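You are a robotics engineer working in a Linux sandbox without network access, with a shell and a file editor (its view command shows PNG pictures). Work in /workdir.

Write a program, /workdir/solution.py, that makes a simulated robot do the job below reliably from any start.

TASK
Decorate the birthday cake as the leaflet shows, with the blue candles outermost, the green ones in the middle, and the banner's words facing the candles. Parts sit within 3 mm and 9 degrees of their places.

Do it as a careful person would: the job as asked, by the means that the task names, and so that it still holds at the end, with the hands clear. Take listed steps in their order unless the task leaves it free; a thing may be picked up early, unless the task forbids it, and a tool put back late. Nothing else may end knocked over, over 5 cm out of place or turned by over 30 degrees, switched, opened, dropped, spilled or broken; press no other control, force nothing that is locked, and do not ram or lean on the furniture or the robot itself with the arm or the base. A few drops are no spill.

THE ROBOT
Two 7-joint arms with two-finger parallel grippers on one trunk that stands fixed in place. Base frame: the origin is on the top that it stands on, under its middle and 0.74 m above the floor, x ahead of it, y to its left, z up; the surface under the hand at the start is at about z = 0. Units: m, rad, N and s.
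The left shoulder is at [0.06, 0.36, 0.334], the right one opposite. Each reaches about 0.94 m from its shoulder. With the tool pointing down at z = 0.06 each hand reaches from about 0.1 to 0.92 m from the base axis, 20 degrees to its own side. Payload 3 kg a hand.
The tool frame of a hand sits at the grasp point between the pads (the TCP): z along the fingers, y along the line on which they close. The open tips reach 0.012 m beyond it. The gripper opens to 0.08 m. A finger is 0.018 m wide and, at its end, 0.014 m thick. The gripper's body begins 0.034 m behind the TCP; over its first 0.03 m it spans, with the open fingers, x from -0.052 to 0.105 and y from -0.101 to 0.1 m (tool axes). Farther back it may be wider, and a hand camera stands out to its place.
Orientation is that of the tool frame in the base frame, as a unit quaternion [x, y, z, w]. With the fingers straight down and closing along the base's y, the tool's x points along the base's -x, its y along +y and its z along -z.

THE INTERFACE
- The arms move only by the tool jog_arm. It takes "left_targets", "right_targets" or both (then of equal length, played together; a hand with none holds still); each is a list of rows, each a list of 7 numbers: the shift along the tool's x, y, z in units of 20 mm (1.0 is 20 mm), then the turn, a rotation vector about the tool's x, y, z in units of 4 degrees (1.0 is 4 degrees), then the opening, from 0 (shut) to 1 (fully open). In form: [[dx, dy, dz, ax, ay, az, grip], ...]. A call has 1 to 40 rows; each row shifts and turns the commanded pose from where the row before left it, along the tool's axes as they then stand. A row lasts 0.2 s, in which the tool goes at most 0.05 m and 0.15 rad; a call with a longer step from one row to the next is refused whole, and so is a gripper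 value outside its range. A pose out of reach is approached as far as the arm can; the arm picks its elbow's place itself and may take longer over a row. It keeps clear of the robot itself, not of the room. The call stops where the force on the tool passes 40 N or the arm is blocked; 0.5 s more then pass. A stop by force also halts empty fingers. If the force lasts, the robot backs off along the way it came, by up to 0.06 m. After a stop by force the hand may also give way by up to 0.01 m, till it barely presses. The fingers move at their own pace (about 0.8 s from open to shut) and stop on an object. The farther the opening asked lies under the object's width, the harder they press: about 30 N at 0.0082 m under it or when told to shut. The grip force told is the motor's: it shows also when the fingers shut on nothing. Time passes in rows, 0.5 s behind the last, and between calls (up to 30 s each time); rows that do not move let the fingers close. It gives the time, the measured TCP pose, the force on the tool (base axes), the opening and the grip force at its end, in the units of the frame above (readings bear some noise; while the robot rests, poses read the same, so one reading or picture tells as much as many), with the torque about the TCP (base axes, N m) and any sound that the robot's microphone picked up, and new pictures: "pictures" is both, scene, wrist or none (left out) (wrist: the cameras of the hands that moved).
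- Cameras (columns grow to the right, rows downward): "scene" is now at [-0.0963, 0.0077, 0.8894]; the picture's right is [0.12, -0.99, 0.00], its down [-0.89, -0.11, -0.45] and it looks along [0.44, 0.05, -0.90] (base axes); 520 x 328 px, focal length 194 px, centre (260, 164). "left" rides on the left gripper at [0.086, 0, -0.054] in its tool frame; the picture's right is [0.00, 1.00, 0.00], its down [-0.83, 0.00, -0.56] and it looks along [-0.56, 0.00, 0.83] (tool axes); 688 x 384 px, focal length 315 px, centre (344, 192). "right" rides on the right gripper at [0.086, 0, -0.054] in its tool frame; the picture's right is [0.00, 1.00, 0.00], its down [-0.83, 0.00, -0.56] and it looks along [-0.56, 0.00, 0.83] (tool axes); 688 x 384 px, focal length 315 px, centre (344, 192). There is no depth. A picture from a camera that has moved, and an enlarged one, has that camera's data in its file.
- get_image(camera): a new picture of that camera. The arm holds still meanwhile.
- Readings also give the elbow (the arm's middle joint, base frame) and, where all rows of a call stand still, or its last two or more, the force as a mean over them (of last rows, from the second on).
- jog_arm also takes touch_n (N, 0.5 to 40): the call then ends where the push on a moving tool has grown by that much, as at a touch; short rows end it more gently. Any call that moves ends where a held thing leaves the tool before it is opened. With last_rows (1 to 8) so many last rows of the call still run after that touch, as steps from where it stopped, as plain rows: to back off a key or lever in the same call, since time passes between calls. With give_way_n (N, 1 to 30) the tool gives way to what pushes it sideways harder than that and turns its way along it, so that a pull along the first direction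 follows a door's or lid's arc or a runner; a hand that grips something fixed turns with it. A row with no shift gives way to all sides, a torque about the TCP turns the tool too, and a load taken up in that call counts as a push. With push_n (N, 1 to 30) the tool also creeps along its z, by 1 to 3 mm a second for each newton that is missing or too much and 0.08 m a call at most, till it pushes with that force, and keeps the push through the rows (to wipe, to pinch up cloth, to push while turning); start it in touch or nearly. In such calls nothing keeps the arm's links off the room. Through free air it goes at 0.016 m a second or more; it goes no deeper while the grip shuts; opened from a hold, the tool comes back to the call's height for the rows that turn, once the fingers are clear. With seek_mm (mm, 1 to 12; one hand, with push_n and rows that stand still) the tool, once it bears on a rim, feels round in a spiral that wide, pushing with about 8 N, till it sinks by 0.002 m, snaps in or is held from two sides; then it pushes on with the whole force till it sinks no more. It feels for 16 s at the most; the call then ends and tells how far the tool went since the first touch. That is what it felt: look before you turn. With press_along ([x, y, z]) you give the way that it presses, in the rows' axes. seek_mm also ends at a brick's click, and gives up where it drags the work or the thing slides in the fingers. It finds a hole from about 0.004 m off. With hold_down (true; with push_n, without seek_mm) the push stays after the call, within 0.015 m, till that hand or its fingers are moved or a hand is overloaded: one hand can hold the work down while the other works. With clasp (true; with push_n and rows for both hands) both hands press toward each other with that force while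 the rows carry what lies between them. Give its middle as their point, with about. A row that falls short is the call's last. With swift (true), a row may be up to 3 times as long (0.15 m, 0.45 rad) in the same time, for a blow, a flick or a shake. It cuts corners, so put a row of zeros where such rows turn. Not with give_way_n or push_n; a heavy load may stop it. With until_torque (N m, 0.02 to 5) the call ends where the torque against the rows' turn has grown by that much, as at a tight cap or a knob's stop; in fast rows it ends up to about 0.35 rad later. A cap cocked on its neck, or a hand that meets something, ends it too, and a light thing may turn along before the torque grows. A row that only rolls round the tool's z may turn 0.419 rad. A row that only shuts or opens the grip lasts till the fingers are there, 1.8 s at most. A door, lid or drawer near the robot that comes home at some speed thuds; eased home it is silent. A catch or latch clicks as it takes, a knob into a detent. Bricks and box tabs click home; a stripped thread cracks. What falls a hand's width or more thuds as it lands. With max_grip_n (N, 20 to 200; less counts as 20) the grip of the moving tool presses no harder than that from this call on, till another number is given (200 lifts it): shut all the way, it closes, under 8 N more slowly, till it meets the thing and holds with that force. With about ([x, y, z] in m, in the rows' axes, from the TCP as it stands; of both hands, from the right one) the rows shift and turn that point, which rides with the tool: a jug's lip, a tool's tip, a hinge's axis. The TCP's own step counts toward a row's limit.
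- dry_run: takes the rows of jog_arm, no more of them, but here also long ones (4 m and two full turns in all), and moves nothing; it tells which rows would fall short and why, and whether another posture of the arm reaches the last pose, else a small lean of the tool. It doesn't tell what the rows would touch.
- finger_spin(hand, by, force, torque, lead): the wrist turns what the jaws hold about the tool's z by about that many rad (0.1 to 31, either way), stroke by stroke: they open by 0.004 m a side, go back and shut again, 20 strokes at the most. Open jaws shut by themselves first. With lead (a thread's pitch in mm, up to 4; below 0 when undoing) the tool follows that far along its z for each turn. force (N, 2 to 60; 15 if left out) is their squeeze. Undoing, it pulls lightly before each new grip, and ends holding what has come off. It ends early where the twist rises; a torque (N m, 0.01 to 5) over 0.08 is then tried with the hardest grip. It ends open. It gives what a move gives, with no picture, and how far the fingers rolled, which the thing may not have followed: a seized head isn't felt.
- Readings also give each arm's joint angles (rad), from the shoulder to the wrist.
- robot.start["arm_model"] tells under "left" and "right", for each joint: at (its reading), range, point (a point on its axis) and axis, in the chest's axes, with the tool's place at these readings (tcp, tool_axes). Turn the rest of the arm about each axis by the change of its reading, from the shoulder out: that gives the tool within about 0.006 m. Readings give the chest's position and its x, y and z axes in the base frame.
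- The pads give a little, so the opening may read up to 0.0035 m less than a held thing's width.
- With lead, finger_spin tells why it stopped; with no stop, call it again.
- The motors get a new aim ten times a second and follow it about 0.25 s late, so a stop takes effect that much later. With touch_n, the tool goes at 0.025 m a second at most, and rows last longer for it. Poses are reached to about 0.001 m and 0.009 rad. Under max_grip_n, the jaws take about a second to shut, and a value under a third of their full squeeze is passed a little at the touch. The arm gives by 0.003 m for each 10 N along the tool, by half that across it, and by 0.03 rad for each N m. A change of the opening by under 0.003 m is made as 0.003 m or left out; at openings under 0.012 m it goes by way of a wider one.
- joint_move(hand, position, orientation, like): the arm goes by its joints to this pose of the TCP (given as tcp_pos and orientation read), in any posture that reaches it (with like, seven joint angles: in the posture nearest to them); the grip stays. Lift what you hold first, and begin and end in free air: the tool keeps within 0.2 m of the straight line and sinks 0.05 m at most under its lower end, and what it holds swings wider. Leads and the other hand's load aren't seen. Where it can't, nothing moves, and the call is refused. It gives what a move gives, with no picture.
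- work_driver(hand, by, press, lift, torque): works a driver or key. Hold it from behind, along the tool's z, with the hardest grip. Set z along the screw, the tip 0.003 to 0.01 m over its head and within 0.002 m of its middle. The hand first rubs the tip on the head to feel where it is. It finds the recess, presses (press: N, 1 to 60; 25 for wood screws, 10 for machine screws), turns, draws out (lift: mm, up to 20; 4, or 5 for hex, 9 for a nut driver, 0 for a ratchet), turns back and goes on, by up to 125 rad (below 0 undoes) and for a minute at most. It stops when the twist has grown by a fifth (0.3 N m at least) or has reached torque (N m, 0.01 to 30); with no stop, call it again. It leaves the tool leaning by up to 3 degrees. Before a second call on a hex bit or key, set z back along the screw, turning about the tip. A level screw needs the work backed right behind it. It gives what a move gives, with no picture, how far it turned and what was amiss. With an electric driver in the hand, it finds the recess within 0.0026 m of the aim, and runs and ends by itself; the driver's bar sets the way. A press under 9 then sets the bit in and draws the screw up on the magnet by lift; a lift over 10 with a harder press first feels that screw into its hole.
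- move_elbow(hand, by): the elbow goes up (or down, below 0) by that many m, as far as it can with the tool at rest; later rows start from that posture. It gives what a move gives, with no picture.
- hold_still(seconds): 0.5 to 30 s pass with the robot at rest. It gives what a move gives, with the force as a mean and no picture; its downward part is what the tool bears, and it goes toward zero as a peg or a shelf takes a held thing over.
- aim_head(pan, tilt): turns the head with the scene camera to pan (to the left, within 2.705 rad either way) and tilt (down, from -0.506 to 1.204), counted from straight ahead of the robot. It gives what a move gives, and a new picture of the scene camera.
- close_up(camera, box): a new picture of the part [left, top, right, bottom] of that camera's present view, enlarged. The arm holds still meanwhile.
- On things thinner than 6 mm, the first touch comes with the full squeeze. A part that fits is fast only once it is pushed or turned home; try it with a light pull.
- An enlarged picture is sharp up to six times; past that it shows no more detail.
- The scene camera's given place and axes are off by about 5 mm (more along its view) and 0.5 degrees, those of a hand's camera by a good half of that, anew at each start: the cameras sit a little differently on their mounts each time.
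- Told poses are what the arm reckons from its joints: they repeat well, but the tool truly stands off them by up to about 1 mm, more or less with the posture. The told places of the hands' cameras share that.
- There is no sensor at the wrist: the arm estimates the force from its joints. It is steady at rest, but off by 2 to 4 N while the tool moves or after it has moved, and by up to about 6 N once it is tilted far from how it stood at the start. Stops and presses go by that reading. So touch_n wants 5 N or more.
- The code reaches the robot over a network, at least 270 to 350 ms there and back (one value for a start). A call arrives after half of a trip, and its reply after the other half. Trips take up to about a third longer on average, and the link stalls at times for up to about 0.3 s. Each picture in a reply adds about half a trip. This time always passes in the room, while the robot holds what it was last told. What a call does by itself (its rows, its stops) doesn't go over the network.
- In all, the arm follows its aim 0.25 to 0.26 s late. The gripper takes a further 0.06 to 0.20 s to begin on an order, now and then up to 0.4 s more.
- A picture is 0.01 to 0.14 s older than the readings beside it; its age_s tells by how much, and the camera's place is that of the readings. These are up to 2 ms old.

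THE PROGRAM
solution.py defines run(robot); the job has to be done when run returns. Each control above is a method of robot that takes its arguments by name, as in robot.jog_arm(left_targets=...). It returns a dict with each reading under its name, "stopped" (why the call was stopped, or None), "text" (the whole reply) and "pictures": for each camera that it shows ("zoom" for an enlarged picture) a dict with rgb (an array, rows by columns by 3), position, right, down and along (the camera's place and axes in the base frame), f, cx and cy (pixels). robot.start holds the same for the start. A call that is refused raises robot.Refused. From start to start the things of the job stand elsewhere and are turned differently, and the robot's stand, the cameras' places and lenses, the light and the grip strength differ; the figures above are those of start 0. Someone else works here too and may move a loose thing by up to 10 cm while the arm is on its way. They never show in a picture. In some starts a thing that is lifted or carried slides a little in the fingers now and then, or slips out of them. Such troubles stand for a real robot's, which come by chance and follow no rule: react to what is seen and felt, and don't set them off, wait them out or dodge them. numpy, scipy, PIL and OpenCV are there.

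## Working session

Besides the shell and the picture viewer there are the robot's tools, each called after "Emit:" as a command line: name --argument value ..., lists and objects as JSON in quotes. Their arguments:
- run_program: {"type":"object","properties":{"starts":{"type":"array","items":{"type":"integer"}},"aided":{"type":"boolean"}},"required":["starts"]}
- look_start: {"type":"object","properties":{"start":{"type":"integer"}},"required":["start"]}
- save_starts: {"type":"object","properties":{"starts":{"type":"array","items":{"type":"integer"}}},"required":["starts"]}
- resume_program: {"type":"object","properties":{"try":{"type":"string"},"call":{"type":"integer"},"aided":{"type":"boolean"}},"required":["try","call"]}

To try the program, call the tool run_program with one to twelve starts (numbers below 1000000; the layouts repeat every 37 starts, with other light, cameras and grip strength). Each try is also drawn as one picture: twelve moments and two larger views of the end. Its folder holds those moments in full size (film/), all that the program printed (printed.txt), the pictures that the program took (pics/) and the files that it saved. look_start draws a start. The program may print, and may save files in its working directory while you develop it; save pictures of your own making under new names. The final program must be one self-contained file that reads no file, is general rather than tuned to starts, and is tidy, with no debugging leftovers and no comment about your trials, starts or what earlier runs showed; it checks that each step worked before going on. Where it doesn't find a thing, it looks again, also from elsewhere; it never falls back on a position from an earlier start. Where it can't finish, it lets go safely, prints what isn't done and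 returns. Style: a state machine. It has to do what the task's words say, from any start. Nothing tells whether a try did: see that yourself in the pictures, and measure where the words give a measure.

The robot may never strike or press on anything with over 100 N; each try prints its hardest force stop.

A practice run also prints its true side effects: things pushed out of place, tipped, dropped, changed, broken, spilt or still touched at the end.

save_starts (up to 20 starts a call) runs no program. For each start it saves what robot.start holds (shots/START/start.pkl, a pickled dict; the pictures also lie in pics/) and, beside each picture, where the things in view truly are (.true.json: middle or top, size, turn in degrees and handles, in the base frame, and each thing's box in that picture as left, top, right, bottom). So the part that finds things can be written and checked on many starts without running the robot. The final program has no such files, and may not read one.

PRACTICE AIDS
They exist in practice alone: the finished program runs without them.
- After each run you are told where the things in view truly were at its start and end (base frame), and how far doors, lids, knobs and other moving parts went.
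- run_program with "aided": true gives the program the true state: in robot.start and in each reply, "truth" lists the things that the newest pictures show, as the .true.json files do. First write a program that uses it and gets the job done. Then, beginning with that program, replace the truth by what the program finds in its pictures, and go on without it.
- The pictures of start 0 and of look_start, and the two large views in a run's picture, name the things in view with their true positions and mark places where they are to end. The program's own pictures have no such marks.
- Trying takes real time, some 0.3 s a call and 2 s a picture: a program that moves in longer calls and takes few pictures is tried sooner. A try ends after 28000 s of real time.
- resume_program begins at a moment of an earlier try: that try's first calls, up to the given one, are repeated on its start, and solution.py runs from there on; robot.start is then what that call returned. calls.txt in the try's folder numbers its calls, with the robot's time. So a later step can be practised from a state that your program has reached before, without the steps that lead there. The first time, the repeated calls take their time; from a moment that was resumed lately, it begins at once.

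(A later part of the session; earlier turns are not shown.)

View /workdir/v/a.png

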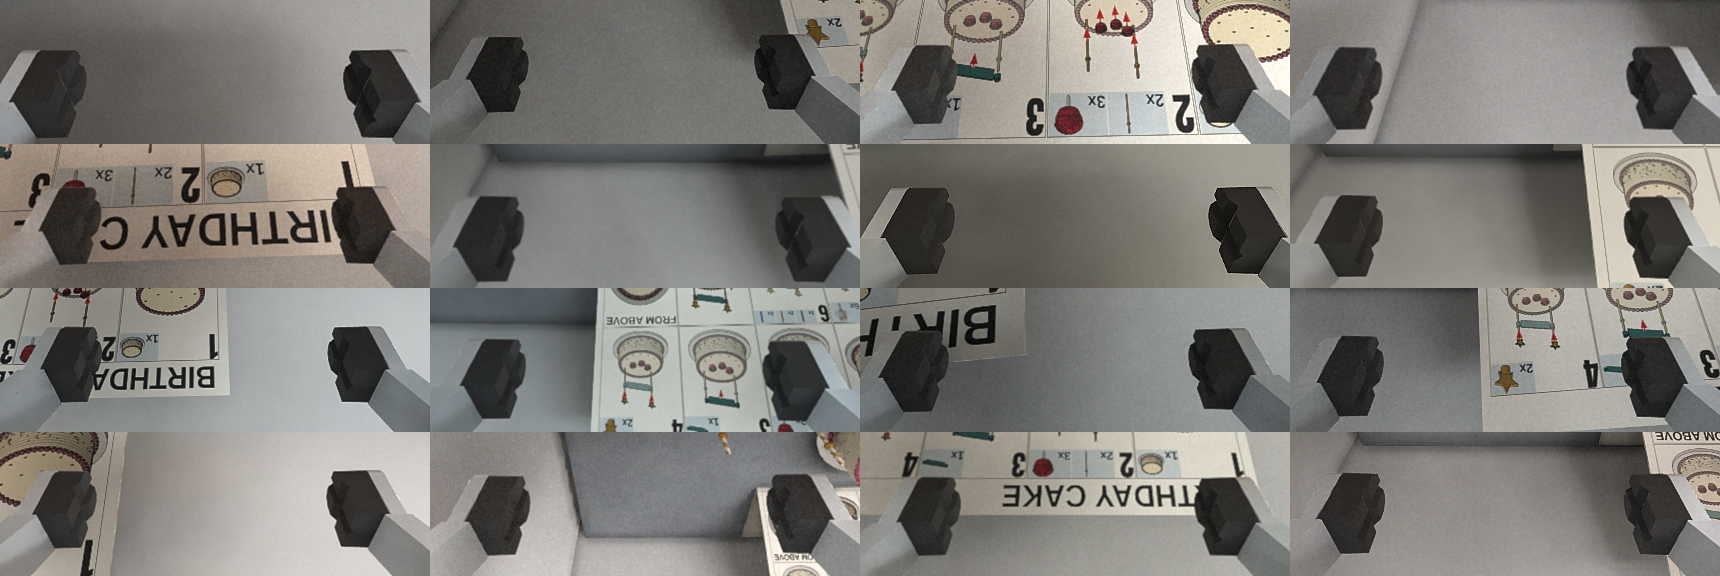

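```bash
mkdir -p /workdir/src; cd /workdir; cat > src/a_geom.py <<'E'
"""Decorates the birthday cake as its leaflet shows.

The order is the leaflet's: roses and posts, banner, stars, candle holders, candles.
Loose parts are picked up by the spike and passed to the other hand, which takes the head.
Each part is lined up with its seat in the cameras of both hands before it is lowered.
Lengths are in metres and angles in radians, in the robot's base frame unless said otherwise.
"""
from dataclasses import dataclass, field

import cv2
import numpy as np
from scipy import ndimage
from scipy.optimize import least_squares
from scipy.spatial.transform import Rotation

MM = 0.001
DEG = np.pi / 180
EX, EY, UP = np.eye(3)
TOOL_DOWN = np.diag([-1.0, 1.0, -1.0])


class Trouble(Exception):
    """A step did not work; the state machine decides how to go on."""


# ---------------------------------------------------------------- geometry

def dot(a, b):
    return np.sum(a * b, axis=-1)


def norm(v):
    return np.sqrt(dot(v, v))


def unit(v):
    v = np.asarray(v, float)
    return v / np.maximum(norm(v), 1e-12)[..., None]


def angle_between(a, b):
    return np.arccos(np.clip(dot(unit(a), unit(b)), -1, 1))


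def wrap(angle):
    return (angle + np.pi) % (2 * np.pi) - np.pi


def rotation(vector):
    vector = np.asarray(vector, float)
    return Rotation.from_rotvec(vector.reshape(-1, 3)).as_matrix().reshape(vector.shape + (3,))


def turn(axis, angle):
    return rotation(np.asarray(angle, float)[..., None] * axis)


def rotation_vector(matrix):
    return Rotation.from_matrix(matrix.reshape(-1, 3, 3)).as_rotvec().reshape(matrix.shape[:-1])


def swing(a, b):
    """The smallest rotation that takes direction a to direction b."""
    axis = np.cross(a, b)
    axis = np.where(norm(axis)[..., None] < 1e-9, np.cross(a, [0.6, 0.48, 0.64]), axis)
    return turn(unit(axis), angle_between(a, b))


def grid(*axes):
    return [a.ravel() for a in np.meshgrid(*axes, indexing="ij")]


def circle(count):
    return np.arange(count) * 2 * np.pi / count


def heading(angle):
    return np.stack([np.cos(angle), np.sin(angle), np.zeros_like(angle)], -1)


class Pose:
    """One rigid pose, or an array of them."""

    def __init__(self, p=(0, 0, 0), R=np.eye(3)):
        p, R = np.asarray(p, float), np.asarray(R, float)
        shape = np.broadcast_shapes(p.shape[:-1], R.shape[:-2])
        self.p = np.array(np.broadcast_to(p, shape + (3,)))
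        self.R = np.array(np.broadcast_to(R, shape + (3, 3)))

    x = property(lambda self: self.R[..., 0])
    y = property(lambda self: self.R[..., 1])
    z = property(lambda self: self.R[..., 2])
    yaw = property(lambda self: np.arctan2(self.R[..., 1, 0], self.R[..., 0, 0]))

    def __getitem__(self, index):
        return Pose(self.p[index], self.R[index])

    def __matmul__(self, other):
        return Pose(self.p + (self.R @ other.p[..., None])[..., 0], self.R @ other.R)

    def inverse(self):
        back = np.swapaxes(self.R, -1, -2)
        return Pose(-(back @ self.p[..., None])[..., 0], back)

    def shifted(self, by):
        return Pose(self.p + by, self.R)

    def to_world(self, points):
        return points @ np.swapaxes(self.R, -1, -2) + self.p[..., None, :]

    def to_local(self, points):
        return (points - self.p[..., None, :]) @ self.R

    def at(self, *point):
        return self.p + self.R @ np.array(point, float)

    def gap_to(self, other):
        """The distance and the angle between two poses."""
        cosine = (np.sum(self.R * other.R, axis=(-1, -2)) - 1) / 2
        return norm(self.p - other.p), np.arccos(np.clip(cosine, -1, 1))

    def toward(self, other, share):
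        share = np.asarray(share, float)[..., None]
        spin = rotation_vector(other.R @ self.R.T)
        return Pose(self.p + share * (other.p - self.p), rotation(share * spin) @ self.R)


def flat_pose(x, y, yaw):
    return Pose(np.stack([x, y, np.zeros_like(x)], -1), turn(UP, yaw))


def join(poses):
    return Pose(np.concatenate([a.p.reshape(-1, 3) for a in poses]),
                np.concatenate([a.R.reshape(-1, 3, 3) for a in poses]))


E
cat > src/b_arm.py <<'E'
# ---------------------------------------------------------------- the arms

HANDS = ("left", "right")
OTHER = {"left": "right", "right": "left"}
SIDE = {"left": 1.0, "right": -1.0}
SHOULDER = {hand: np.array([0.06, 0.36 * SIDE[hand], 0.334]) for hand in HANDS}
LINKS = ((0, 0, 0), (0, 0, -1), (0, 0.316, 1), (0.0825, 0, 1),
         (-0.0825, 0.384, -1), (0, 0, 1), (0.088, 0, 1))  # offset, length, quarter twists
WRIST_TO_TOOL = 0.207
JOINT_LOW = np.array([-2.862, -1.727, -2.862, 0.105, -2.862, -0.575, -3.647])
JOINT_HIGH = np.array([2.862, 1.727, 2.862, 3.036, 2.862, 3.124, 2.076])
FULL_OPENING = 0.08


def link_poses(hand, q):
    """The frames of the seven links and of the tool, along the last array axis."""
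    mirror = -SIDE[hand]
    angles = q * np.array([mirror, 1, mirror, -1, mirror, -1, mirror]) + np.pi * (np.arange(7) == 5)
    x, y, z, p = (np.broadcast_to(v, q.shape[:-1] + (3,)) for v in (EX, EY, UP, SHOULDER[hand]))
    places, axes = [], []
    for i, (offset, length, twist) in enumerate(LINKS):
        if twist:
            y, z = twist * z, -twist * y
        p = p + offset * x + length * z
        c, s = np.cos(angles[..., i, None]), np.sin(angles[..., i, None])
        x, y = c * x + s * y, c * y - s * x
        places.append(p)
        axes.append(np.stack([x, y, z], -1))
    places.append(p + WRIST_TO_TOOL * z)
    axes.append(np.stack([-x, -y, z], -1))
    return Pose(np.stack(places, -2), np.stack(axes, -3))


def tool_pose(hand, q):
    links = link_poses(hand, q)
    return Pose(links.p[..., 7, :], links.R[..., 7, :, :])


def elbow_swivel(hand, q):
    """How far the elbow is swung from its highest place, about the shoulder-wrist line."""
    links = link_poses(hand, q)
    line, elbow = unit(links.p[4] - SHOULDER[hand]), links.p[3] - SHOULDER[hand]
    top = unit(UP - line[2] * line)
    return np.arctan2(elbow @ np.cross(line, top), elbow @ top)


def joints_for(hand, tool, swivel):
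    """Inverse kinematics for a given elbow swivel; NaN where the pose is out of reach."""
    swivel = np.asarray(swivel, float)[..., None]
    flange = tool.p - WRIST_TO_TOOL * tool.z - SHOULDER[hand] + 0 * swivel
    z7 = tool.z + 0 * flange
    upper, lower = np.hypot(0.316, 0.0825), np.hypot(0.384, 0.0825)

    def across(v):
        return unit(v - dot(v, z7)[..., None] * z7)

    x6 = across(flange - 0.3 * UP)
    for _ in range(20):
        wrist = flange - 0.088 * x6
        reach = norm(wrist)[..., None]
        line = wrist / reach
        top = unit(UP - line[..., 2:] * line)
        out = np.cos(swivel) * top + np.sin(swivel) * np.cross(line, top)
        cosine = np.clip((upper ** 2 + reach ** 2 - lower ** 2) / (2 * upper * reach), -1, 1)
        elbow = cosine * line + np.sqrt(1 - cosine ** 2) * out
        z4 = np.cross(line, out)
        forearm = unit(wrist - upper * elbow)
        z5 = (0.384 * forearm - 0.0825 * np.cross(z4, forearm)) / lower
        change = across(z5) - x6
        x6 = unit(x6 + 0.75 * change)
    z3 = (0.316 * elbow + 0.0825 * np.cross(z4, elbow)) / upper
    x3, z6 = np.cross(z3, z4), np.cross(z7, x6)
    q1, q2 = np.arctan2(z3[..., 1], z3[..., 0]), np.arccos(np.clip(z3[..., 2], -1, 1))
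    z2 = heading(q1 + np.pi / 2)
    q3 = np.arctan2(dot(x3, z2), dot(x3, np.cross(z2, z3)))
    flip = np.abs(q3) > np.pi / 2
    q1, q2, q3 = wrap(q1 + flip * np.pi), np.where(flip, -q2, q2), wrap(q3 + flip * np.pi)
    q4 = np.arctan2(dot(z5, x3), dot(z5, z3)) % (2 * np.pi)
    q5 = np.arctan2(dot(z6, np.cross(z5, z4)), dot(z6, z4))
    q6 = angle_between(z5, z7)
    mirror = -SIDE[hand]
    q7 = wrap(mirror * np.arctan2(-dot(tool.x, z6), -dot(tool.x, x6)) + np.pi / 4) - np.pi / 4
    q = np.stack([mirror * q1, q2, mirror * q3, q4, mirror * q5, q6, q7], -1)
    failed = (norm(change) > 3e-3) | (reach[..., 0] > upper + lower - 0.004)
    return np.where(failed[..., None], np.nan, q)


def joint_room(q):
    """The distance to the nearest joint limit or stretched posture; negative when out of reach."""
    room = np.minimum(q - JOINT_LOW, JOINT_HIGH - q).min(-1)
    room = np.minimum(room, np.minimum(q[..., 3] - 0.6, q[..., 5] - 0.15))
    return np.nan_to_num(room, nan=-1.0)


E
cat > src/c_space.py <<'E'
# ---------------------------------------------------------------- free space

# Balls round the links: link, centre in the link's frame, radius.
ARM_BALLS = np.array([
    (0, 0, -.08, 0, .065), (0, 0, -.03, 0, .065), (0, 0, 0, -.12, .065), (0, 0, 0, -.18, .065),
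    (1, 0, 0, .03, .065), (1, 0, 0, .08, .065), (1, 0, -.12, 0, .065), (1, 0, -.17, 0, .065),
    (2, 0, 0, -.06, .06), (2, 0, 0, -.1, .065), (2, .08, .06, 0, .06), (2, .08, .02, 0, .06),
    (3, 0, 0, .02, .06), (3, 0, 0, .06, .06), (3, -.08, .095, 0, .065), (3, -.08, .06, 0, .06),
    (4, 0, 0, -.22, .065), (4, 0, .05, -.18, .055), (4, 0, .08, -.13, .04), (4, 0, .09, -.08, .04),
    (4, 0, .035, 0, .06), (4, 0, .08, 0, .06),
    (5, 0, 0, 0, .058), (5, .085, .035, 0, .055), (5, .085, -.01, 0, .055), (5, .04, .01, 0, .055)])
# Boxes round the hand without its fingers: lower and upper corner in the tool's frame.
HAND_BOXES = MM * np.array([
    ((-22, -103, -58), (22, 103, -31)), ((-33, -105, -112), (33, 105, -58)),
    ((-55, -19, -84), (-28, 19, -43)), ((67, -16, -86), (108, 16, -47)),
    ((25, -8, -99), (72, 8, -64)), ((-48, -48, -170), (48, 48, -108)),
    ((-26, -103, -152), (26, 103, -110))])


def hand_boxes(opening):
    g = opening / 2 / MM
    finger = MM * np.array([((-9, g, -6), (9, g + 14.5, 8)), ((-6, g, 8), (6, g + 14.5, 12)),
                            ((-10.5, g + 6, -34), (10.5, g + 26, -12))])
    twin = finger.copy()
    twin[:, :, 1] = -finger[:, ::-1, 1]
    return np.concatenate([finger, twin, HAND_BOXES])


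def box_distance(points, low, high):
    beyond = np.maximum(low - points, points - high)
    x, y, z = beyond[..., 0], beyond[..., 1], beyond[..., 2]
    outside = np.sqrt(np.maximum(x, 0) ** 2 + np.maximum(y, 0) ** 2 + np.maximum(z, 0) ** 2)
    return outside + np.minimum(np.maximum(np.maximum(x, y), z), 0)


def hand_distance(points, opening):
    """From points in the tool's frame to the hand."""
    return np.min([box_distance(points, *box) for box in hand_boxes(opening)], axis=0)


def box_edges(boxes, step):
    """Points along the edges of boxes."""
    points = []
    for low, high in boxes:
        counts = np.ceil((high - low) / step).astype(int) + 1
        lattice = np.stack(grid(*map(np.linspace, low, high, counts)), -1)
        points.append(lattice[(np.isclose(lattice, low) | np.isclose(lattice, high)).sum(1) >= 2])
    return np.concatenate(points)


HAND_EDGES = box_edges(HAND_BOXES, 0.035)


def hand_points(opening):
    return np.concatenate([box_edges(hand_boxes(opening)[:6], 0.03), HAND_EDGES])


def arm_balls(hand, q):
    links = link_poses(hand, q)
    index = ARM_BALLS[:, 0].astype(int)
    return links.p[..., index, :] + (links.R[..., index, :, :] @ ARM_BALLS[:, 1:4, None])[..., 0]


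def with_radius(points, radius):
    return np.column_stack([points, np.broadcast_to(radius, len(points))])


def moved_balls(pose, balls):
    return with_radius(pose.to_world(balls[:, :3]), balls[:, 3])


NO_BALLS = np.zeros((0, 4))


@dataclass
class Space:
    """What one arm has to keep clear of."""
    low: np.ndarray  # the free room's corners
    high: np.ndarray
    drums: list = field(default_factory=list)  # x, y, radius and top of upright cylinders
    boxes: list = field(default_factory=list)  # pose, lower and upper corner
    balls: np.ndarray = field(default_factory=NO_BALLS.copy)

    def with_arm(self, hand, q, opening, load=NO_BALLS):
        tool = tool_pose(hand, q)
        balls = [self.balls, with_radius(arm_balls(hand, q), ARM_BALLS[:, 4] + 0.01),
                 with_radius(tool.to_world(hand_points(opening)), 0), moved_balls(tool, load)]
        boxes = self.boxes + [(tool, *box) for box in hand_boxes(opening)]
        return Space(self.low, self.high, self.drums, boxes, np.concatenate(balls))

    def solid_distance(self, points):
        distance = np.minimum(points - self.low, self.high - points).min(-1)
        for x, y, radius, top in self.drums:
            side = np.hypot(points[..., 0] - x, points[..., 1] - y) - radius
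            over = points[..., 2] - top
            outside = np.hypot(np.maximum(side, 0), np.maximum(over, 0))
            distance = np.minimum(distance, outside + np.minimum(np.maximum(side, over), 0))
        for pose, low, high in self.boxes:
            near = norm(points - pose.at(*(low + high) / 2)) < norm(high - low) / 2 + 0.11
            local = (points[near] - pose.p) @ pose.R
            distance[near] = np.minimum(distance[near], box_distance(local, low, high))
        return distance

    def distance(self, points):
        distance = self.solid_distance(points)
        if len(self.balls):
            centres = self.balls[:, :3]
            square = dot(points, points)[..., None] - 2 * points @ centres.T + dot(centres, centres)
            to_balls = np.sqrt(np.maximum(square, 0)) - self.balls[:, 3]
            distance = np.minimum(distance, to_balls.min(-1))
        return distance

    def hand_clearance(self, tools, opening, load=NO_BALLS):
        """For an array of tool poses; clearances above 4 cm are not told apart."""
        clearance = np.minimum(self.solid_distance(tools.to_world(hand_points(opening))).min(-1), 0.04)
        local = tools.to_local(self.balls[:, :3])
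        radius = np.broadcast_to(self.balls[:, 3], local.shape[:-1])
        near = norm(local + 0.07 * UP) < 0.18 + radius
        to_balls = np.ones(near.shape)
        to_balls[near] = hand_distance(local[near], opening) - radius[near]
        clearance = np.minimum(clearance, to_balls.min(-1, initial=1))
        if len(load):
            carried = self.distance(tools.to_world(load[:, :3])) - load[:, 3]
            clearance = np.minimum(clearance, carried.min(-1))
        return clearance

    def arm_clearance(self, hand, q, opening):
        """For an array of postures: the links against the room, and the hand against its own arm."""
        balls, radius = arm_balls(hand, q), ARM_BALLS[:, 4]
        clearance = (self.distance(balls[:, 6:]) - radius[6:] - 0.005).min(-1)
        own = hand_distance(tool_pose(hand, q).to_local(balls[:, :20]), opening) - radius[:20]
        wrist = norm(balls[:, :8, None] - balls[:, None, 20:]) - radius[:8, None] - radius[20:]
        return np.minimum(clearance, np.minimum(own.min(-1), wrist.min((-1, -2))))

    def clearance(self, hand, q, opening, load=NO_BALLS):
        return np.minimum(self.hand_clearance(tool_pose(hand, q), opening, load),
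                          self.arm_clearance(hand, q, opening))


# ---------------------------------------------------------------- planning

SWIVELS = DEG * np.array([0, -15, 15, -30, 30, -45, 45, -60, 60, -75, 75, -90, 90])
JOINT_ROOM = 0.07
TRAVEL_CLEARANCE = 0.02


@dataclass
class Posture:
    """One candidate of a search, with the joint angles at each of its stations."""
    index: int
    q: np.ndarray
    cost: float


def postures(space, hand, stations, opening, cost=0.0, near=None, swivels=SWIVELS,
             load=NO_BALLS, least=0.3 * MM, most=12):
    """The cheapest candidates that the arm can take through all stations with one elbow swivel.

    Each station is an array of tool poses, with one entry for each candidate.
    """
    count = len(stations[0].p)
    index, swivel = grid(np.arange(count), np.asarray(swivels))
    cost = np.broadcast_to(cost, count)[index] + 0.5 * swivel ** 2
    q, room = np.zeros((len(index), 0, 7)), np.ones(len(index))
    for station in stations:
        q = np.concatenate([q, joints_for(hand, station[index], swivel)[:, None]], 1)
        room = np.minimum(room, joint_room(q[:, -1]))
        keep = (room > JOINT_ROOM) & (np.abs(q[:, -1, 3:] - q[:, 0, 3:]).max(-1) < 1.3)
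        index, swivel, cost, q, room = index[keep], swivel[keep], cost[keep], q[keep], room[keep]
    cost = cost + 12 * np.maximum(0.3 - room, 0) ** 2
    if near is not None:
        cost = cost + 0.15 * np.abs(q[:, 0] - near).max(-1)
    clearance = np.full(count, np.nan)
    found = {}
    order = np.argsort(cost)
    for start in range(0, len(order), 120):
        batch = order[start:start + 120]
        if len(found) >= most and cost[batch[0]] > min(p.cost for p in found.values()):
            break
        fresh = np.unique(index[batch][np.isnan(clearance[index[batch]])])
        if len(fresh):
            clearance[fresh] = np.min([space.hand_clearance(station[fresh], opening, load)
                                       for station in stations], axis=0)
        batch = batch[clearance[index[batch]] > least]
        if not len(batch):
            continue
        arm = space.arm_clearance(hand, q[batch].reshape(-1, 7), opening).reshape(len(batch), -1).min(-1)
        for i, arm_gap in zip(batch, arm):
            tightness = max(1 - clearance[index[i]] / 0.012, 0) ** 2 + max(1 - arm_gap / 0.04, 0) ** 2
            best = found.get(index[i])
            if arm_gap > 0.005 and (best is None or cost[i] + tightness < best.cost):
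                found[index[i]] = Posture(index[i], q[i], cost[i] + tightness)
    return sorted(found.values(), key=lambda posture: posture.cost)[:most]


def find_route(space, hand, start, goal, opening, load, rng):
    """Postures that lead from start to goal in straight joint moves, or None."""
    ends = np.array([start, goal])
    end_tools = tool_pose(hand, ends)
    end_gaps = space.clearance(hand, ends, opening, load)

    def is_clear(q):
        tools = tool_pose(hand, q)
        away = np.array([norm(tools.p - p) for p in end_tools.p])
        need = np.minimum((end_gaps[:, None] - MM + 0.1 * away).min(0), TRAVEL_CLEARANCE)
        return space.clearance(hand, q, opening, load) >= need

    def is_open(a, b):
        q = np.linspace(a, b, 3 + int(np.abs((b - a) * [2, 2, 2, 2, 1, 1, 0.5]).max() / 0.05))
        path = tool_pose(hand, q).p
        chord = np.linspace(path[0], path[-1], len(path))
        if norm(path - chord).max() > 0.16 or path[:, 2].min() < chord[:, 2].min() - 0.035:
            return False
        return is_clear(q[::5]).all() and is_clear(q).all()

    if is_open(start, goal):
        return [goal]
    count = 90
    share = np.clip(rng.uniform(-0.3, 1.3, count), 0, 1)
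    between = start + share[:, None] * (goal - start)
    spread = np.linspace(0.02, 0.2, count)[:, None]
    lifted = tool_pose(hand, between).shifted(spread * (rng.normal(size=(count, 3)) * 0.6 + UP))
    vias = joints_for(hand, lifted, [elbow_swivel(hand, q) * rng.uniform(0.3, 1.2) for q in between])
    shaken = between + rng.normal(size=(count, 7)) * spread * 2.5
    vias = np.concatenate([vias, shaken])
    vias = vias[joint_room(vias) > JOINT_ROOM]
    vias = vias[is_clear(vias)] if len(vias) else vias
    vias = sorted(vias, key=lambda q: norm(q - start) + norm(q - goal))
    from_start, to_goal = [], []
    for via in vias[:70]:
        first, second = is_open(start, via), is_open(via, goal)
        if first and second:
            return [via, goal]
        if first or second:
            (from_start if first else to_goal).append(via)
    pairs = [(a, b) for a in from_start for b in to_goal]
    pairs.sort(key=lambda pair: norm(pair[0] - start) + norm(pair[1] - pair[0]) + norm(goal - pair[1]))
    for a, b in pairs[:60]:
        if is_open(a, b):
            return [a, b, goal]
        middle = (a + b) / 2
        if is_open(a, middle) and is_open(middle, b):
            return [a, middle, b, goal]
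    return None


E
cat > dev/lib.py <<'E'
import glob,os
_src=''.join(open(f).read() for f in sorted(glob.glob('/workdir/src/*.py')))
open('/workdir/dev/_all.py','w').write(_src)
exec(compile(_src,'/workdir/dev/_all.py','exec'))
import pickle,json,time
np.set_printoptions(suppress=True,linewidth=170,precision=4)
E
python3 - <<'E'
import sys; sys.path.insert(0,'dev')
from lib import *
rng=np.random.default_rng(0)
for h in HANDS:
    q=rng.uniform([-1.2,-1,-1,1,-1.5,0.3,-3.5],[1.2,1.2,1,3,1.5,2.6,2],(500,7))
    T=tool_pose(h,q); sw=[elbow_swivel(h,x) for x in q]
    t=time.time(); q2=joints_for(h,T,sw); print(time.time()-t,np.isnan(q2[:,0]).mean(),(np.abs(q-q2).max(1)<1e-2).mean())
print(len(hand_points(.03)))
# min radius for vertical / tilted tool
sp=Space(np.array([-1,-2,0.]),np.array([2,2,2.]))
for z in (0.012,0.06,0.1,0.14,0.2,0.3):
  for tilt in (0,15,30,45):
    r=np.arange(0.08,0.95,0.01)
    R=turn(EY,tilt*DEG)@TOOL_DOWN
    T=Pose(np.stack([0.06+r,-0.36+0*r,z+0*r],-1),R)
    out=[]
    for sw in (0,30,60,90):
        q=joints_for('right',T,sw*DEG); ok=joint_room(q)>0.07
        ok[ok]=sp.arm_clearance('right',q[ok],.03)>0.005
        out.append((round(r[ok].min(),2),round(r[ok].max(),2)) if ok.any() else None)
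    print(z,tilt,[tuple(map(float,o)) if o else None for o in out])
E
```

```text
0.007983684539794922 0.0 0.998
0.008075237274169922 0.0 0.998
224
0.012 0 [(0.48, 0.79), (0.22, 0.79), (0.25, 0.79), (0.25, 0.52)]
0.012 15 [(0.26, 0.73), (0.23, 0.73), (0.23, 0.73), (0.23, 0.49)]
0.012 30 [(0.19, 0.68), (0.18, 0.68), (0.18, 0.67), (0.17, 0.41)]
0.012 45 [(0.13, 0.62), (0.11, 0.62), (0.11, 0.61), (0.11, 0.3)]
0.06 0 [(0.41, 0.8), (0.31, 0.79), (0.31, 0.79), (0.31, 0.79)]
0.06 15 [(0.27, 0.74), (0.27, 0.74), (0.27, 0.74), (0.26, 0.74)]
0.06 30 [(0.21, 0.68), (0.2, 0.68), (0.21, 0.68), (0.2, 0.68)]
0.06 45 [(0.15, 0.62), (0.14, 0.62), (0.14, 0.62), (0.14, 0.5)]
0.1 0 [(0.33, 0.8), (0.33, 0.8), (0.33, 0.79), (0.32, 0.79)]
0.1 15 [(0.27, 0.74), (0.25, 0.74), (0.27, 0.74), (0.27, 0.74)]
0.1 30 [(0.21, 0.68), (0.2, 0.68), (0.21, 0.68), (0.21, 0.68)]
0.1 45 [(0.16, 0.63), (0.14, 0.62), (0.15, 0.62), (0.14, 0.62)]
0.14 0 [(0.33, 0.8), (0.31, 0.8), (0.32, 0.8), (0.33, 0.79)]
0.14 15 [(0.27, 0.74), (0.26, 0.74), (0.26, 0.74), (0.26, 0.74)]
0.14 30 [(0.21, 0.68), (0.2, 0.68), (0.19, 0.68), (0.2, 0.68)]
0.14 45 [(0.16, 0.63), (0.15, 0.63), (0.13, 0.62), (0.14, 0.62)]
0.2 0 [(0.32, 0.79), (0.3, 0.79), (0.29, 0.79), (0.3, 0.79)]
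0.2 15 [(0.25, 0.74), (0.25, 0.74), (0.23, 0.73), (0.22, 0.73)]
0.2 30 [(0.2, 0.68), (0.19, 0.68), (0.19, 0.67), (0.21, 0.67)]
0.2 45 [(0.14, 0.62), (0.15, 0.62), (0.19, 0.62), (0.19, 0.62)]
0.3 0 [(0.25, 0.78), (0.25, 0.78), (0.23, 0.77), (0.25, 0.77)]
0.3 15 [(0.18, 0.72), (0.17, 0.72), (0.2, 0.71), (0.23, 0.71)]
0.3 30 [(0.12, 0.66), (0.12, 0.66), (0.14, 0.65), (0.18, 0.65)]
0.3 45 [(0.08, 0.6), (0.1, 0.6), (0.14, 0.6), (0.16, 0.6)]
```

```bash
cd /workdir; python3 - <<'E'
import sys; sys.path.insert(0,'dev')
from lib import *
r=np.arange(0.25,0.55,0.03)
T=Pose(np.stack([0.06+r,-0.36+0*r,0.012+0*r],-1),TOOL_DOWN)
q=joints_for('right',T,0.); print(q); print(joint_room(q))
sp=Space(np.array([-1,-2,0.]),np.array([2,2,2.]))
print(sp.arm_clearance('right',q,.03))
E
```

```text
[[   nan    nan    nan    nan    nan    nan    nan]
 [   nan    nan    nan    nan    nan    nan    nan]
 [   nan    nan    nan    nan    nan    nan    nan]
 [   nan    nan    nan    nan    nan    nan    nan]
 [0.     0.3608 0.     2.7527 0.     0.0281 0.    ]
 [0.     0.3919 0.     2.664  0.     0.0857 0.    ]
 [0.     0.427  0.     2.5725 0.     0.142  0.    ]
 [0.     0.4658 0.     2.478  0.     0.1979 0.    ]
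 [0.     0.5078 0.     2.38   0.     0.2537 0.    ]
 [0.     0.5533 0.     2.2782 0.     0.3101 0.    ]
 [0.     0.6022 0.     2.1717 0.     0.3677 0.    ]]
[-1.     -1.     -1.     -1.     -0.1219 -0.0643 -0.008   0.0479  0.1037  0.1601  0.2177]
[   nan    nan    nan    nan 0.0913 0.0926 0.0938 0.0949 0.0959 0.0968 0.0977]
```

```bash
cd /workdir; python3 - <<'E'
s=open('src/b_arm.py').read()
a=s.index('def elbow_swivel'); b=s.index('    z3 = (0.316')
new='''def elbow_swivel(hand, q):
    """How far the elbow is swung from its highest place, about the shoulder-wrist line."""
    links = link_poses(hand, q)
    line, elbow = unit(links.p[..., 4, :] - SHOULDER[hand]), links.p[..., 3, :] - SHOULDER[hand]
    top = unit(UP - line[..., 2:] * line)
    return np.arctan2(dot(elbow, np.cross(line, top)), dot(elbow, top))


def natural_wrist(hand, tool):
    """The flange's place from the shoulder, and the usual direction of the last link's offset."""
    flange = tool.p - WRIST_TO_TOOL * tool.z - SHOULDER[hand]
    lean = unit(flange) - 0.7 * UP
    return flange, unit(lean - dot(lean, tool.z)[..., None] * tool.z)


def twist_of(hand, q):
    """The arm's free motion as one number: the elbow's swivel plus the wrist's turn round the tool."""
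    links, tool = link_poses(hand, q), tool_pose(hand, q)
    _, usual = natural_wrist(hand, tool)
    offset = links.x[..., 5, :]
    return elbow_swivel(hand, q) + np.arctan2(dot(offset, np.cross(usual, tool.z)), dot(offset, usual))


def joints_for(hand, tool, twist):
    """Inverse kinematics for a given twist (see twist_of); NaN where the pose is out of reach."""
    flange, usual = natural_wrist(hand, tool)
    z7, sideways = tool.z, np.cross(usual, tool.z)
    upper, lower = np.hypot(0.316, 0.0825), np.hypot(0.384, 0.0825)
    twist = np.asarray(twist, float)[..., None] + 0 * flange[..., :1]
    spin, before = 0.3 * twist, None
    for _ in range(9):
        x6 = np.cos(spin) * usual + np.sin(spin) * sideways
        wrist = flange - 0.088 * x6
        reach = norm(wrist)[..., None]
        line = wrist / reach
        top = unit(UP - line[..., 2:] * line)
        out = np.cos(twist - spin) * top + np.sin(twist - spin) * np.cross(line, top)
        cosine = np.clip((upper ** 2 + reach ** 2 - lower ** 2) / (2 * upper * reach), -1, 1)
        elbow = cosine * line + np.sqrt(1 - cosine ** 2) * out
        z4, z6 = np.cross(line, out), np.cross(z7, x6)
        forearm = unit(wrist - upper * elbow)
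        z5 = (0.384 * forearm - 0.0825 * np.cross(z4, forearm)) / lower
        skew = dot(z5, z6)[..., None]
        slope = 1.5 if before is None else (skew - before[1]) / (spin - before[0] + 1e-12)
        before = spin, skew
        spin = spin - np.clip(skew / np.maximum(slope, 0.2), -0.5, 0.5)
'''
s=s[:a]+new+s[b:]
s=s.replace("x3, z6 = np.cross(z3, z4), np.cross(z7, x6)","x3 = np.cross(z3, z4)")
s=s.replace("q6 = angle_between(z5, z7)","q6 = np.arctan2(dot(z5, x6), dot(z5, z7))")
s=s.replace("(norm(change) > 3e-3)","(np.abs(skew[..., 0]) > 1e-3)")
s=s.replace("""    room = np.minimum(room, np.minimum(q[..., 3] - 0.6, q[..., 5] - 0.15))
    return np.nan_to_num(room, nan=-1.0)""","""    return np.nan_to_num(np.minimum(room, q[..., 3] - 0.6), nan=-1.0)""")
open('src/b_arm.py','w').write(s)
s=open('src/c_space.py').read()
s=s.replace("SWIVELS = DEG * np.array([0, -15, 15, -30, 30, -45, 45, -60, 60, -75, 75, -90, 90])","TWISTS = DEG * np.arange(-100, 101, 20)")
s=s.replace("swivels=SWIVELS","twists=TWISTS").replace("np.asarray(swivels)","np.asarray(twists)").replace("with one elbow swivel","with one twist")
s=s.replace("index, swivel = grid","index, twist = grid").replace("[index] + 0.5 * swivel ** 2","[index]").replace("station[index], swivel)","station[index], twist)")
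s=s.replace("index, swivel, cost, q, room = index[keep], swivel[keep]","index, twist, cost, q, room = index[keep], twist[keep]")
s=s.replace("cost = cost + 12 * np.maximum(0.3 - room, 0) ** 2","cost = cost + 12 * np.maximum(0.3 - room, 0) ** 2\n    cost = cost + 0.5 * elbow_swivel(hand, q[:, 0]) ** 2 + 0.1 * q[:, 0, 4] ** 2")
s=s.replace("[elbow_swivel(hand, q) * rng.uniform(0.3, 1.2) for q in between]","twist_of(hand, between) * rng.uniform(0.3, 1.2, count)")
open('src/c_space.py','w').write(s)
E
python3 - <<'E'
import sys; sys.path.insert(0,'dev')
from lib import *
rng=np.random.default_rng(0)
for h in HANDS:
    q=rng.uniform([-1.2,-1,-1,1,-1.,-0.4,-3.5],[1.2,1.2,1,3,1.,2.6,2],(2000,7))
    T=tool_pose(h,q); sw=twist_of(h,q)
    t=time.time(); q2=joints_for(h,T,sw); print(time.time()-t,np.isnan(q2[:,0]).mean(),(np.abs(q-q2).max(1)<1e-2).mean())
    ok=~np.isnan(q2[:,0]); print(np.max(tool_pose(h,q2[ok]).gap_to(T[ok]),1))
sp=Space(np.array([-1,-2,0.]),np.array([2,2,2.]))
for z in (0.012,0.06,0.1,0.14,0.2,0.3):
  for tilt in (-30,0,15,30,45):
    r=np.arange(0.08,0.95,0.01)
    R=turn(EY,tilt*DEG)@TOOL_DOWN
    T=Pose(np.stack([0.06+r,-0.36+0*r,z+0*r],-1),R)
    out=[]
    for sw in (0,30,60,90,120):
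        q=joints_for('right',T,sw*DEG); ok=joint_room(q)>0.07
        ok[ok]=sp.arm_clearance('right',q[ok],.03)>0.005
        out.append((round(r[ok].min(),2),round(r[ok].max(),2)) if ok.any() else None)
    print(z,tilt,[tuple(map(float,o)) if o else None for o in out])
E
```

```text
0.009783506393432617 0.0065 0.992
[0.     0.0001]
0.009030342102050781 0.004 0.992
[0.0002 0.0009]
0.012 -30 [(0.54, 0.87), (0.58, 0.86), (0.65, 0.86), (0.66, 0.86), (0.59, 0.79)]
0.012 0 [(0.3, 0.79), (0.27, 0.79), (0.28, 0.79), (0.25, 0.79), (0.25, 0.69)]
0.012 15 [(0.25, 0.73), (0.24, 0.73), (0.22, 0.73), (0.23, 0.73), (0.23, 0.64)]
0.012 30 [(0.19, 0.68), (0.18, 0.68), (0.18, 0.67), (0.18, 0.67), (0.18, 0.59)]
0.012 45 [(0.13, 0.62), (0.12, 0.62), (0.11, 0.62), (0.11, 0.61), (0.11, 0.54)]
0.06 -30 [(0.49, 0.88), (0.55, 0.88), (0.62, 0.87), (0.63, 0.87), (0.55, 0.81)]
0.06 0 [(0.32, 0.8), (0.31, 0.79), (0.31, 0.79), (0.31, 0.79), (0.31, 0.73)]
0.06 15 [(0.27, 0.74), (0.26, 0.74), (0.27, 0.74), (0.27, 0.74), (0.26, 0.69)]
0.06 30 [(0.21, 0.68), (0.2, 0.68), (0.2, 0.68), (0.21, 0.68), (0.21, 0.64)]
0.06 45 [(0.15, 0.62), (0.14, 0.62), (0.14, 0.62), (0.14, 0.62), (0.14, 0.58)]
0.1 -30 [(0.44, 0.88), (0.5, 0.88), (0.59, 0.88), (0.59, 0.88), (0.49, 0.83)]
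0.1 0 [(0.33, 0.8), (0.32, 0.8), (0.32, 0.8), (0.33, 0.79), (0.33, 0.76)]
0.1 15 [(0.27, 0.74), (0.27, 0.74), (0.25, 0.74), (0.27, 0.74), (0.27, 0.72)]
0.1 30 [(0.21, 0.68), (0.21, 0.68), (0.2, 0.68), (0.21, 0.68), (0.21, 0.67)]
0.1 45 [(0.16, 0.63), (0.15, 0.63), (0.14, 0.62), (0.15, 0.62), (0.15, 0.62)]
0.14 -30 [(0.41, 0.89), (0.43, 0.89), (0.54, 0.88), (0.54, 0.88), (0.37, 0.85)]
0.14 0 [(0.33, 0.8), (0.32, 0.8), (0.31, 0.8), (0.32, 0.79), (0.33, 0.79)]
0.14 15 [(0.27, 0.74), (0.27, 0.74), (0.26, 0.74), (0.25, 0.74), (0.26, 0.74)]
0.14 30 [(0.21, 0.68), (0.21, 0.68), (0.2, 0.68), (0.19, 0.68), (0.2, 0.68)]
0.14 45 [(0.16, 0.63), (0.15, 0.63), (0.15, 0.62), (0.14, 0.62), (0.14, 0.62)]
0.2 -30 [(0.42, 0.89), (0.41, 0.89), (0.37, 0.89), (0.38, 0.89), (0.41, 0.89)]
0.2 0 [(0.32, 0.79), (0.31, 0.79), (0.3, 0.79), (0.29, 0.79), (0.3, 0.79)]
0.2 15 [(0.25, 0.74), (0.25, 0.74), (0.24, 0.73), (0.23, 0.73), (0.22, 0.73)]
0.2 30 [(0.2, 0.68), (0.19, 0.68), (0.19, 0.68), (0.19, 0.67), (0.2, 0.67)]
0.2 45 [(0.14, 0.62), (0.14, 0.62), (0.16, 0.62), (0.18, 0.62), (0.19, 0.62)]
0.3 -30 [(0.4, 0.88), (0.39, 0.88), (0.38, 0.88), (0.36, 0.88), (0.37, 0.88)]
0.3 0 [(0.25, 0.78), (0.25, 0.78), (0.24, 0.78), (0.23, 0.77), (0.24, 0.77)]
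0.3 15 [(0.18, 0.72), (0.18, 0.72), (0.17, 0.71), (0.19, 0.71), (0.22, 0.71)]
0.3 30 [(0.12, 0.66), (0.12, 0.66), (0.12, 0.66), (0.13, 0.65), (0.17, 0.65)]
0.3 45 [(0.08, 0.6), (0.09, 0.6), (0.11, 0.6), (0.13, 0.6), (0.15, 0.6)]
```

```bash
cd /workdir; python3 - <<'E'
import sys; sys.path.insert(0,'dev')
from lib import *
import glob
out=[]
for f in sorted(glob.glob('runs/004_start1/*.pkl')):
    d=pickle.load(open(f,'rb')); c=d['pictures']['zoom']
    cam=Pose(c['position'],np.stack([c['right'],c['down'],c['along']],-1))
    h=min(HANDS,key=lambda h:abs(norm(d['pose'][h][0]-cam.p)-.1015))
    m=Pose(*d['pose'][h]).inverse()@cam
    out.append(np.r_[m.p*1000,m.z]); print(f[-14:],h,np.round(m.p*1000,2),m.z,m.x,c['f'],c['cx'],c['cy'])
print(np.median(out,0))
E
```

```text
art1/cake0.pkl left [ 85.65   0.79 -54.88] [-0.5633 -0.0005  0.8262] [0.0009 1.     0.0012] 377.7 343.4 190.8
art1/cake1.pkl left [ 85.03   0.27 -54.6 ] [-0.5627  0.0003  0.8267] [-0.0002  1.     -0.0006] 377.7 345.8 192.0
art1/cake2.pkl left [ 85.81  -0.09 -54.58] [-0.5632  0.0013  0.8264] [ 0.0013  1.     -0.0007] 377.7 345.2 192.0
start1/h_s.pkl left [ 85.14   0.2  -54.4 ] [-0.5605 -0.0002  0.8282] [-0.001   1.     -0.0004] 1888.6 350.0 198.0
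art1/h_top.pkl left [ 85.27   0.13 -54.96] [-0.5613  0.0004  0.8277] [0.0011 1.     0.0003] 1883.1 6.0 263.8
/hole_post.pkl left [ 85.74   0.14 -55.06] [-0.5632 -0.0021  0.8263] [-0.0004  1.      0.0023] 1883.1 -400.8 766.3
/hole_rose.pkl left [ 85.68   0.24 -54.98] [-0.563  -0.0024  0.8265] [-0.0004  1.      0.0026] 1888.6 350.0 -54.0
start1/lh0.pkl right [ 87.27  -0.34 -54.44] [-0.5624 -0.0009  0.8269] [-0.0002  1.      0.0009] 314.8 344.0 192.0
start1/pad.pkl right [ 86.57  -0.53 -53.4 ] [-0.5622  0.0002  0.827 ] [0.0026 1.     0.0014] 1007.2 -140.8 -230.4
t1/padshut.pkl right [ 86.58  -0.33 -53.3 ] [-0.562  -0.      0.8271] [0.0021 1.     0.0014] 1007.2 345.6 -230.4
start1/r_s.pkl left [ 85.14   0.1  -54.4 ] [-0.5602 -0.0002  0.8284] [-0.0012  1.     -0.0005] 1883.1 1148.7 -41.3
art1/r_top.pkl left [ 85.27   0.13 -54.96] [-0.5611  0.0005  0.8278] [0.0011 1.     0.0002] 1883.1 592.3 30.5
start1/rh0.pkl left [ 86.45   0.9  -54.3 ] [-0.5643  0.0014  0.8256] [ 0.0004  1.     -0.0014] 314.8 344.0 192.0
art1/rh40z.pkl left [ 86.35   1.05 -54.47] [-0.5625 -0.0005  0.8268] [0.0001 1.     0.0006] 1208.7 345.9 437.8
tart1/rh90.pkl left [ 86.45   0.9  -54.3 ] [-0.5641  0.0015  0.8257] [ 0.0007  1.     -0.0014] 314.8 344.0 192.0
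art1/rh90z.pkl left [ 86.45   0.9  -54.3 ] [-0.5641  0.0015  0.8257] [ 0.0007  1.     -0.0014] 1208.7 345.9 433.9
tart1/st_s.pkl right [ 85.89  -0.49 -53.47] [-0.5632  0.0013  0.8263] [ 0.0001  1.     -0.0016] 464.9 344.7 158.0
art1/st_s1.pkl right [ 85.89  -0.49 -53.47] [-0.5632  0.0013  0.8263] [ 0.0001  1.     -0.0016] 1883.1 137.6 -95.2
art1/st_s2.pkl right [ 85.89  -0.49 -53.47] [-0.5632  0.0013  0.8263] [ 0.0001  1.     -0.0016] 1510.9 -282.4 -110.4
art1/st_s3.pkl right [ 85.89  -0.49 -53.47] [-0.5632  0.0013  0.8263] [ 0.0001  1.     -0.0016] 1510.9 5.6 480.0
rt1/st_top.pkl right [ 85.81  -0.39 -53.53] [-0.5627  0.0014  0.8267] [ 0.0001  1.     -0.0016] 464.7 344.0 236.3
t1/st_top1.pkl right [ 85.89  -0.49 -53.47] [-0.5632  0.0014  0.8263] [ 0.0001  1.     -0.0016] 1888.6 -40.0 198.0
t1/st_top2.pkl right [ 85.89  -0.49 -53.47] [-0.5632  0.0014  0.8263] [ 0.0001  1.     -0.0016] 1883.1 131.6 -101.1
[ 85.8941   0.0956 -54.3038  -0.5632   0.0005   0.8264]
```

```bash
cd /workdir; cat > src/d_body.py <<'E'
# ---------------------------------------------------------------- cameras and motion

CAMERA_MOUNT = Pose((0.086, 0, -0.054), np.array([[0, -0.8267, -0.5627], [1, 0, 0], [0, -0.5627, 0.8267]]))
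HAND_FOCAL, HAND_WIDTH, HAND_HEIGHT = 314.8, 688, 384


class View:
    """A picture with the camera that took it."""

    def __init__(self, pose, f, centre, rgb=None):
        self.pose, self.f, self.centre, self.rgb = pose, f, np.asarray(centre, float), rgb

    def project(self, points):
        local = (points - self.pose.p) @ self.pose.R
        return self.centre + self.f * local[..., :2] / np.maximum(local[..., 2:], 1e-3)

    def rays(self, pixels):
        flat = (np.asarray(pixels, float) - self.centre) / self.f
        return unit(np.concatenate([flat, np.ones_like(flat[..., :1])], -1) @ self.pose.R.T)

    def on_level(self, pixels, height):
        """Where the rays through pixels meet a level plane."""
        rays = self.rays(pixels)
        return self.pose.p + rays * ((height - self.pose.p[2]) / np.minimum(rays[..., 2], -1e-3))[..., None]

    def scale_at(self, point):
        """Pixels to the metre."""
        return self.f / max((point - self.pose.p) @ self.pose.z, 0.02)

    def contains(self, pixels, border=0):
        size = np.array(self.rgb.shape[1::-1])
        return ((pixels >= border) & (pixels <= size - 1 - border)).all(-1)


def told_pose(picture):
    axes = np.stack([picture["right"], picture["down"], picture["along"]], -1)
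    return Pose(picture["position"], Rotation.from_matrix(axes).as_matrix())


def as_list(values):
    return [float(v) for v in values]


class Body:
    """The robot's controls, and what is known of its state."""

    def __init__(self, robot):
        self.robot = robot
        self.tool, self.q, self.opening, self.force = {}, {}, {}, {}
        self.read(robot.start)
        self.aim = dict(self.tool)  # the commanded poses
        self.grip = dict(self.opening)  # the commanded openings
        self.mount_error = {name: Pose() for name in HANDS + ("scene",)}

    def read(self, reply):
        for hand in HANDS:
            if hand + "_tcp_pos" in reply:
                axes = Rotation.from_quat(reply[hand + "_orientation"]).as_matrix()
                self.tool[hand] = Pose(reply[hand + "_tcp_pos"], axes)
                self.q[hand] = np.array(reply[hand + "_joint angles"])
                self.opening[hand] = reply[hand + "_opening"]
                self.force[hand] = np.array(reply[hand + "_contact_force"])

    def jog(self, hand, *targets, speed=0.2, opening=None, **options):
        """Moves along straight lines through the targets. Returns why it stopped early, or None."""
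        if opening is not None:
            self.grip[hand] = opening
        grip = float(np.clip(self.grip[hand] / FULL_OPENING, 0, 1))
        poses = [self.aim[hand]]
        for target in targets or poses[:1]:
            distance, angle = poses[-1].gap_to(target)
            count = int(max(distance / min(0.2 * speed, 0.048), angle / 0.12)) + 1
            line = poses[-1].toward(target, np.arange(1, count + 1) / count)
            poses += [line[i] for i in range(count)]
        steps = [a.inverse() @ b for a, b in zip(poses, poses[1:])]
        rows = [as_list([*s.p / 0.02, *rotation_vector(s.R) / (4 * DEG), grip]) for s in steps]
        for first in range(0, len(rows), 40):
            reply = self.robot.jog_arm(**{hand + "_targets": rows[first:first + 40]}, **options)
            self.read(reply)
            self.aim[hand] = poses[min(first + 40, len(rows))]
            if reply["stopped"]:
                self.aim[hand] = self.tool[hand]
                return reply["stopped"]
        return None

    def joint_move(self, hand, q):
        target = tool_pose(hand, q)
        try:
            reply = self.robot.joint_move(hand=hand, position=as_list(target.p), like=as_list(q),
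                                          orientation=as_list(Rotation.from_matrix(target.R).as_quat()))
        except self.robot.Refused as refusal:
            raise Trouble(f"the {hand} arm refused a move: {refusal}") from refusal
        self.read(reply)
        self.aim[hand] = self.tool[hand] if reply["stopped"] else target
        if reply["stopped"]:
            raise Trouble(f"the {hand} arm was stopped on its way: {reply['stopped']}")

    def view_from(self, camera, picture):
        centre = np.array([picture["cx"], picture["cy"]]) - 0.5
        return View(told_pose(picture) @ self.mount_error[camera], picture["f"], centre, picture["rgb"])

    def hand_view(self, hand):
        """The hand's camera as it stands, without a picture."""
        pose = self.tool[hand] @ CAMERA_MOUNT @ self.mount_error[hand]
        return View(pose, HAND_FOCAL, (HAND_WIDTH / 2, HAND_HEIGHT / 2))

    def picture(self, camera, box=None):
        if box is None:
            return self.view_from(camera, self.robot.get_image(camera=camera)["pictures"][camera])
        reply = self.robot.close_up(camera=camera, box=[int(round(v)) for v in box])
        return self.view_from(camera, reply["pictures"]["zoom"])

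    def close_up(self, hand, points, margin):
        """An enlarged picture of the hand's camera that takes in the points and a margin round them."""
        view, size = self.hand_view(hand), np.array([HAND_WIDTH, HAND_HEIGHT])
        points = np.atleast_2d(points)
        pixels = view.project(points)
        low, high = pixels.min(0), pixels.max(0)
        share = ((high - low + 2 * margin * view.scale_at(points.mean(0))) / size).max()
        half = np.clip(share, 1 / 6, 1) * size / 2
        middle = np.clip((low + high) / 2, half, size - half)
        return self.picture(hand, [*(middle - half), *(middle + half)])


def view_poses(target, eyes, rng, spread=0.7):
    """Tool poses that put the hand's camera at the eyes, with the target somewhere in its clear field."""
    count = len(eyes)
    ray = unit(np.stack([rng.uniform(-0.9, 0.9, count) * spread, rng.uniform(-0.6, 0.3, count) * spread,
                         np.ones(count)], -1))
    sight = unit(target - eyes)
    axes = turn(sight, rng.uniform(-np.pi, np.pi, count)) @ swing(ray, sight)
    return Pose(eyes, axes) @ CAMERA_MOUNT.inverse()


E
cat > dev/probe3.py <<'E'
import pickle,time
class Rec:
    """records every picture with the arm state"""
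    def __init__(s,body):
        s.b=body; s.n=0; s.tag=''
        orig=body.view_from
        def vf(camera,picture):
            d=dict(camera=camera,picture=dict(picture),tag=s.tag,aim={h:(body.aim[h].p,body.aim[h].R) for h in HANDS},tool={h:(body.tool[h].p,body.tool[h].R) for h in HANDS},q=dict(body.q),opening=dict(body.opening))
            pickle.dump(d,open(f'rec{s.n:03d}.pkl','wb')); s.n+=1
            return orig(camera,picture)
        body.view_from=vf
def truth_space(things):
    T={t['name']:t for t in things}
    P=lambda t:flat_pose(t['centre'][0],t['centre'][1],t['yaw']*DEG)
    st=T['candle stand']; c=T['birthday cake']['centre']
    sp=Space(np.array([-.5,min(st['centre'][1]-.25,-.52),0]),np.array([.735,1.2,1.2]))
    sp.drums+=[(c[0],c[1],.106,.096),(c[0],c[1],.126,.02),(0.06,.36,.09,.3),(0.06,-.36,.09,.3),(-.1,0,.07,1.)]
    sp.boxes+=[(P(st),np.array([-.095,-.09,0]),np.array([.095,.09,.16]))]
    lf=P(T['cake leaflet'])@Pose((0,-.0965,0),turn(EX,-36*DEG))
    sp.boxes+=[(lf,np.array([-.21,0,0]),np.array([.21,.1,.33]))]
    sp.boxes+=[(Pose((0,c[1]+.5,0)),np.array([0.15,0,0]),np.array([.5,1,.12])),(Pose((0,c[1]+.6,0)),np.array([0.5,0,0]),np.array([.8,1,.27]))]
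    return sp
rng=np.random.default_rng(0)
def goto(b,sp,h,poses,cost=0.,least=.015,load=NO_BALLS,stations=()):
    o=OTHER[h]; s=sp.with_arm(o,b.q[o],b.opening[o]); t=time.time()
    for p in postures(s,h,[poses,*stations],b.opening[h],cost,b.q[h],least=least,most=5,load=load):
        r=find_route(s,h,b.q[h],p.q[0],b.opening[h],load,rng)
        if r:
            t1=time.time()
            try:
                for q in r: b.joint_move(h,q)
            except Trouble as e: print('TROUBLE',e); return None
            print(h,'goto',np.round(b.aim[h].p,3),'n',len(r),'plan %.1f move %.1f'%(t1-t,time.time()-t1),'dq %.2f'%np.abs(b.q[h]-r[-1]).max(),'err',np.round((b.tool[h].p-b.aim[h].p)*1000,1),np.round(b.tool[h].gap_to(b.aim[h])[1]/DEG,2))
            return p
    print(h,'no way'); return None
def look(b,sp,h,X,d,dist,yaw=None,spread=.5,jit=.1):
    n=300
    eyes=X+unit(unit(np.array(d))+jit*rng.normal(size=(n,3)))*dist
    T=view_poses(X,eyes,rng,spread)
    cost=angle_between(T.z,-UP)**2*.5+(0 if yaw is None else wrap(T.yaw-yaw)**2)
    return goto(b,sp,h,T,cost)
def home(b,sp,h):
    x,y,a=grid([.38,.42,.46],[.36,.42,.5],[0.])
    return goto(b,sp,h,Pose(np.stack([x,y*SIDE[h],0*x+.42],-1),TOOL_DOWN),cost=-y)
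E
cat > dev/p3.py <<'E'
def run(robot):
    t0=time.time()
    b=Body(robot); rec=Rec(b)
    things={t['name']:t for t in robot.start['truth']}
    for h in HANDS: b.jog(h,b.aim[h].shifted(UP*(.42-b.aim[h].p[2])))
    for t in robot.get_image(camera='scene')['truth']: things.setdefault(t['name'],t)
    sp=truth_space(things.values()); C=np.array([*things['birthday cake']['centre'][:2],.085])
    for h in HANDS[::-1]:
        home(b,sp,h)
        rec.tag='fingers'; b.picture(h); b.picture(h,[140,260,260,384]); b.picture(h,[430,260,550,384])
    rec.tag='scene'; b.picture('scene')
    for h in HANDS:
        for i in range(9):
            az=i*2.4; el=.12+.06*i
            if look(b,sp,h,C,[np.cos(az)*el,np.sin(az)*el,1],[.24,.3,.27][i%3],yaw=np.pi+(i-4)*.55*SIDE[h]):
                rec.tag='cal'; b.close_up(h,C,.10)
        if h=='left':
            for dy in (0.05,0.35):
                for x in (.25,.5):
                    X=np.array([x,C[1]+dy+.1,0])
                    if look(b,sp,h,X,[0,0,1],.42,spread=.2): rec.tag='survey'; b.picture(h)
        else:
            X=np.array(things['candle stand']['centre'])
            for d in ([0,0,1],[-.7,.4,1],[-.4,1,.8]):
                if look(b,sp,h,X,d,.28,spread=.4): rec.tag='stand'; b.close_up(h,[X,X+UP*.13],.1)
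        home(b,sp,h)
    print('real',time.time()-t0,'wall',time.time())
E
cat src/*.py dev/probe3.py dev/p3.py > solution.py
```

```text
(no output)
```

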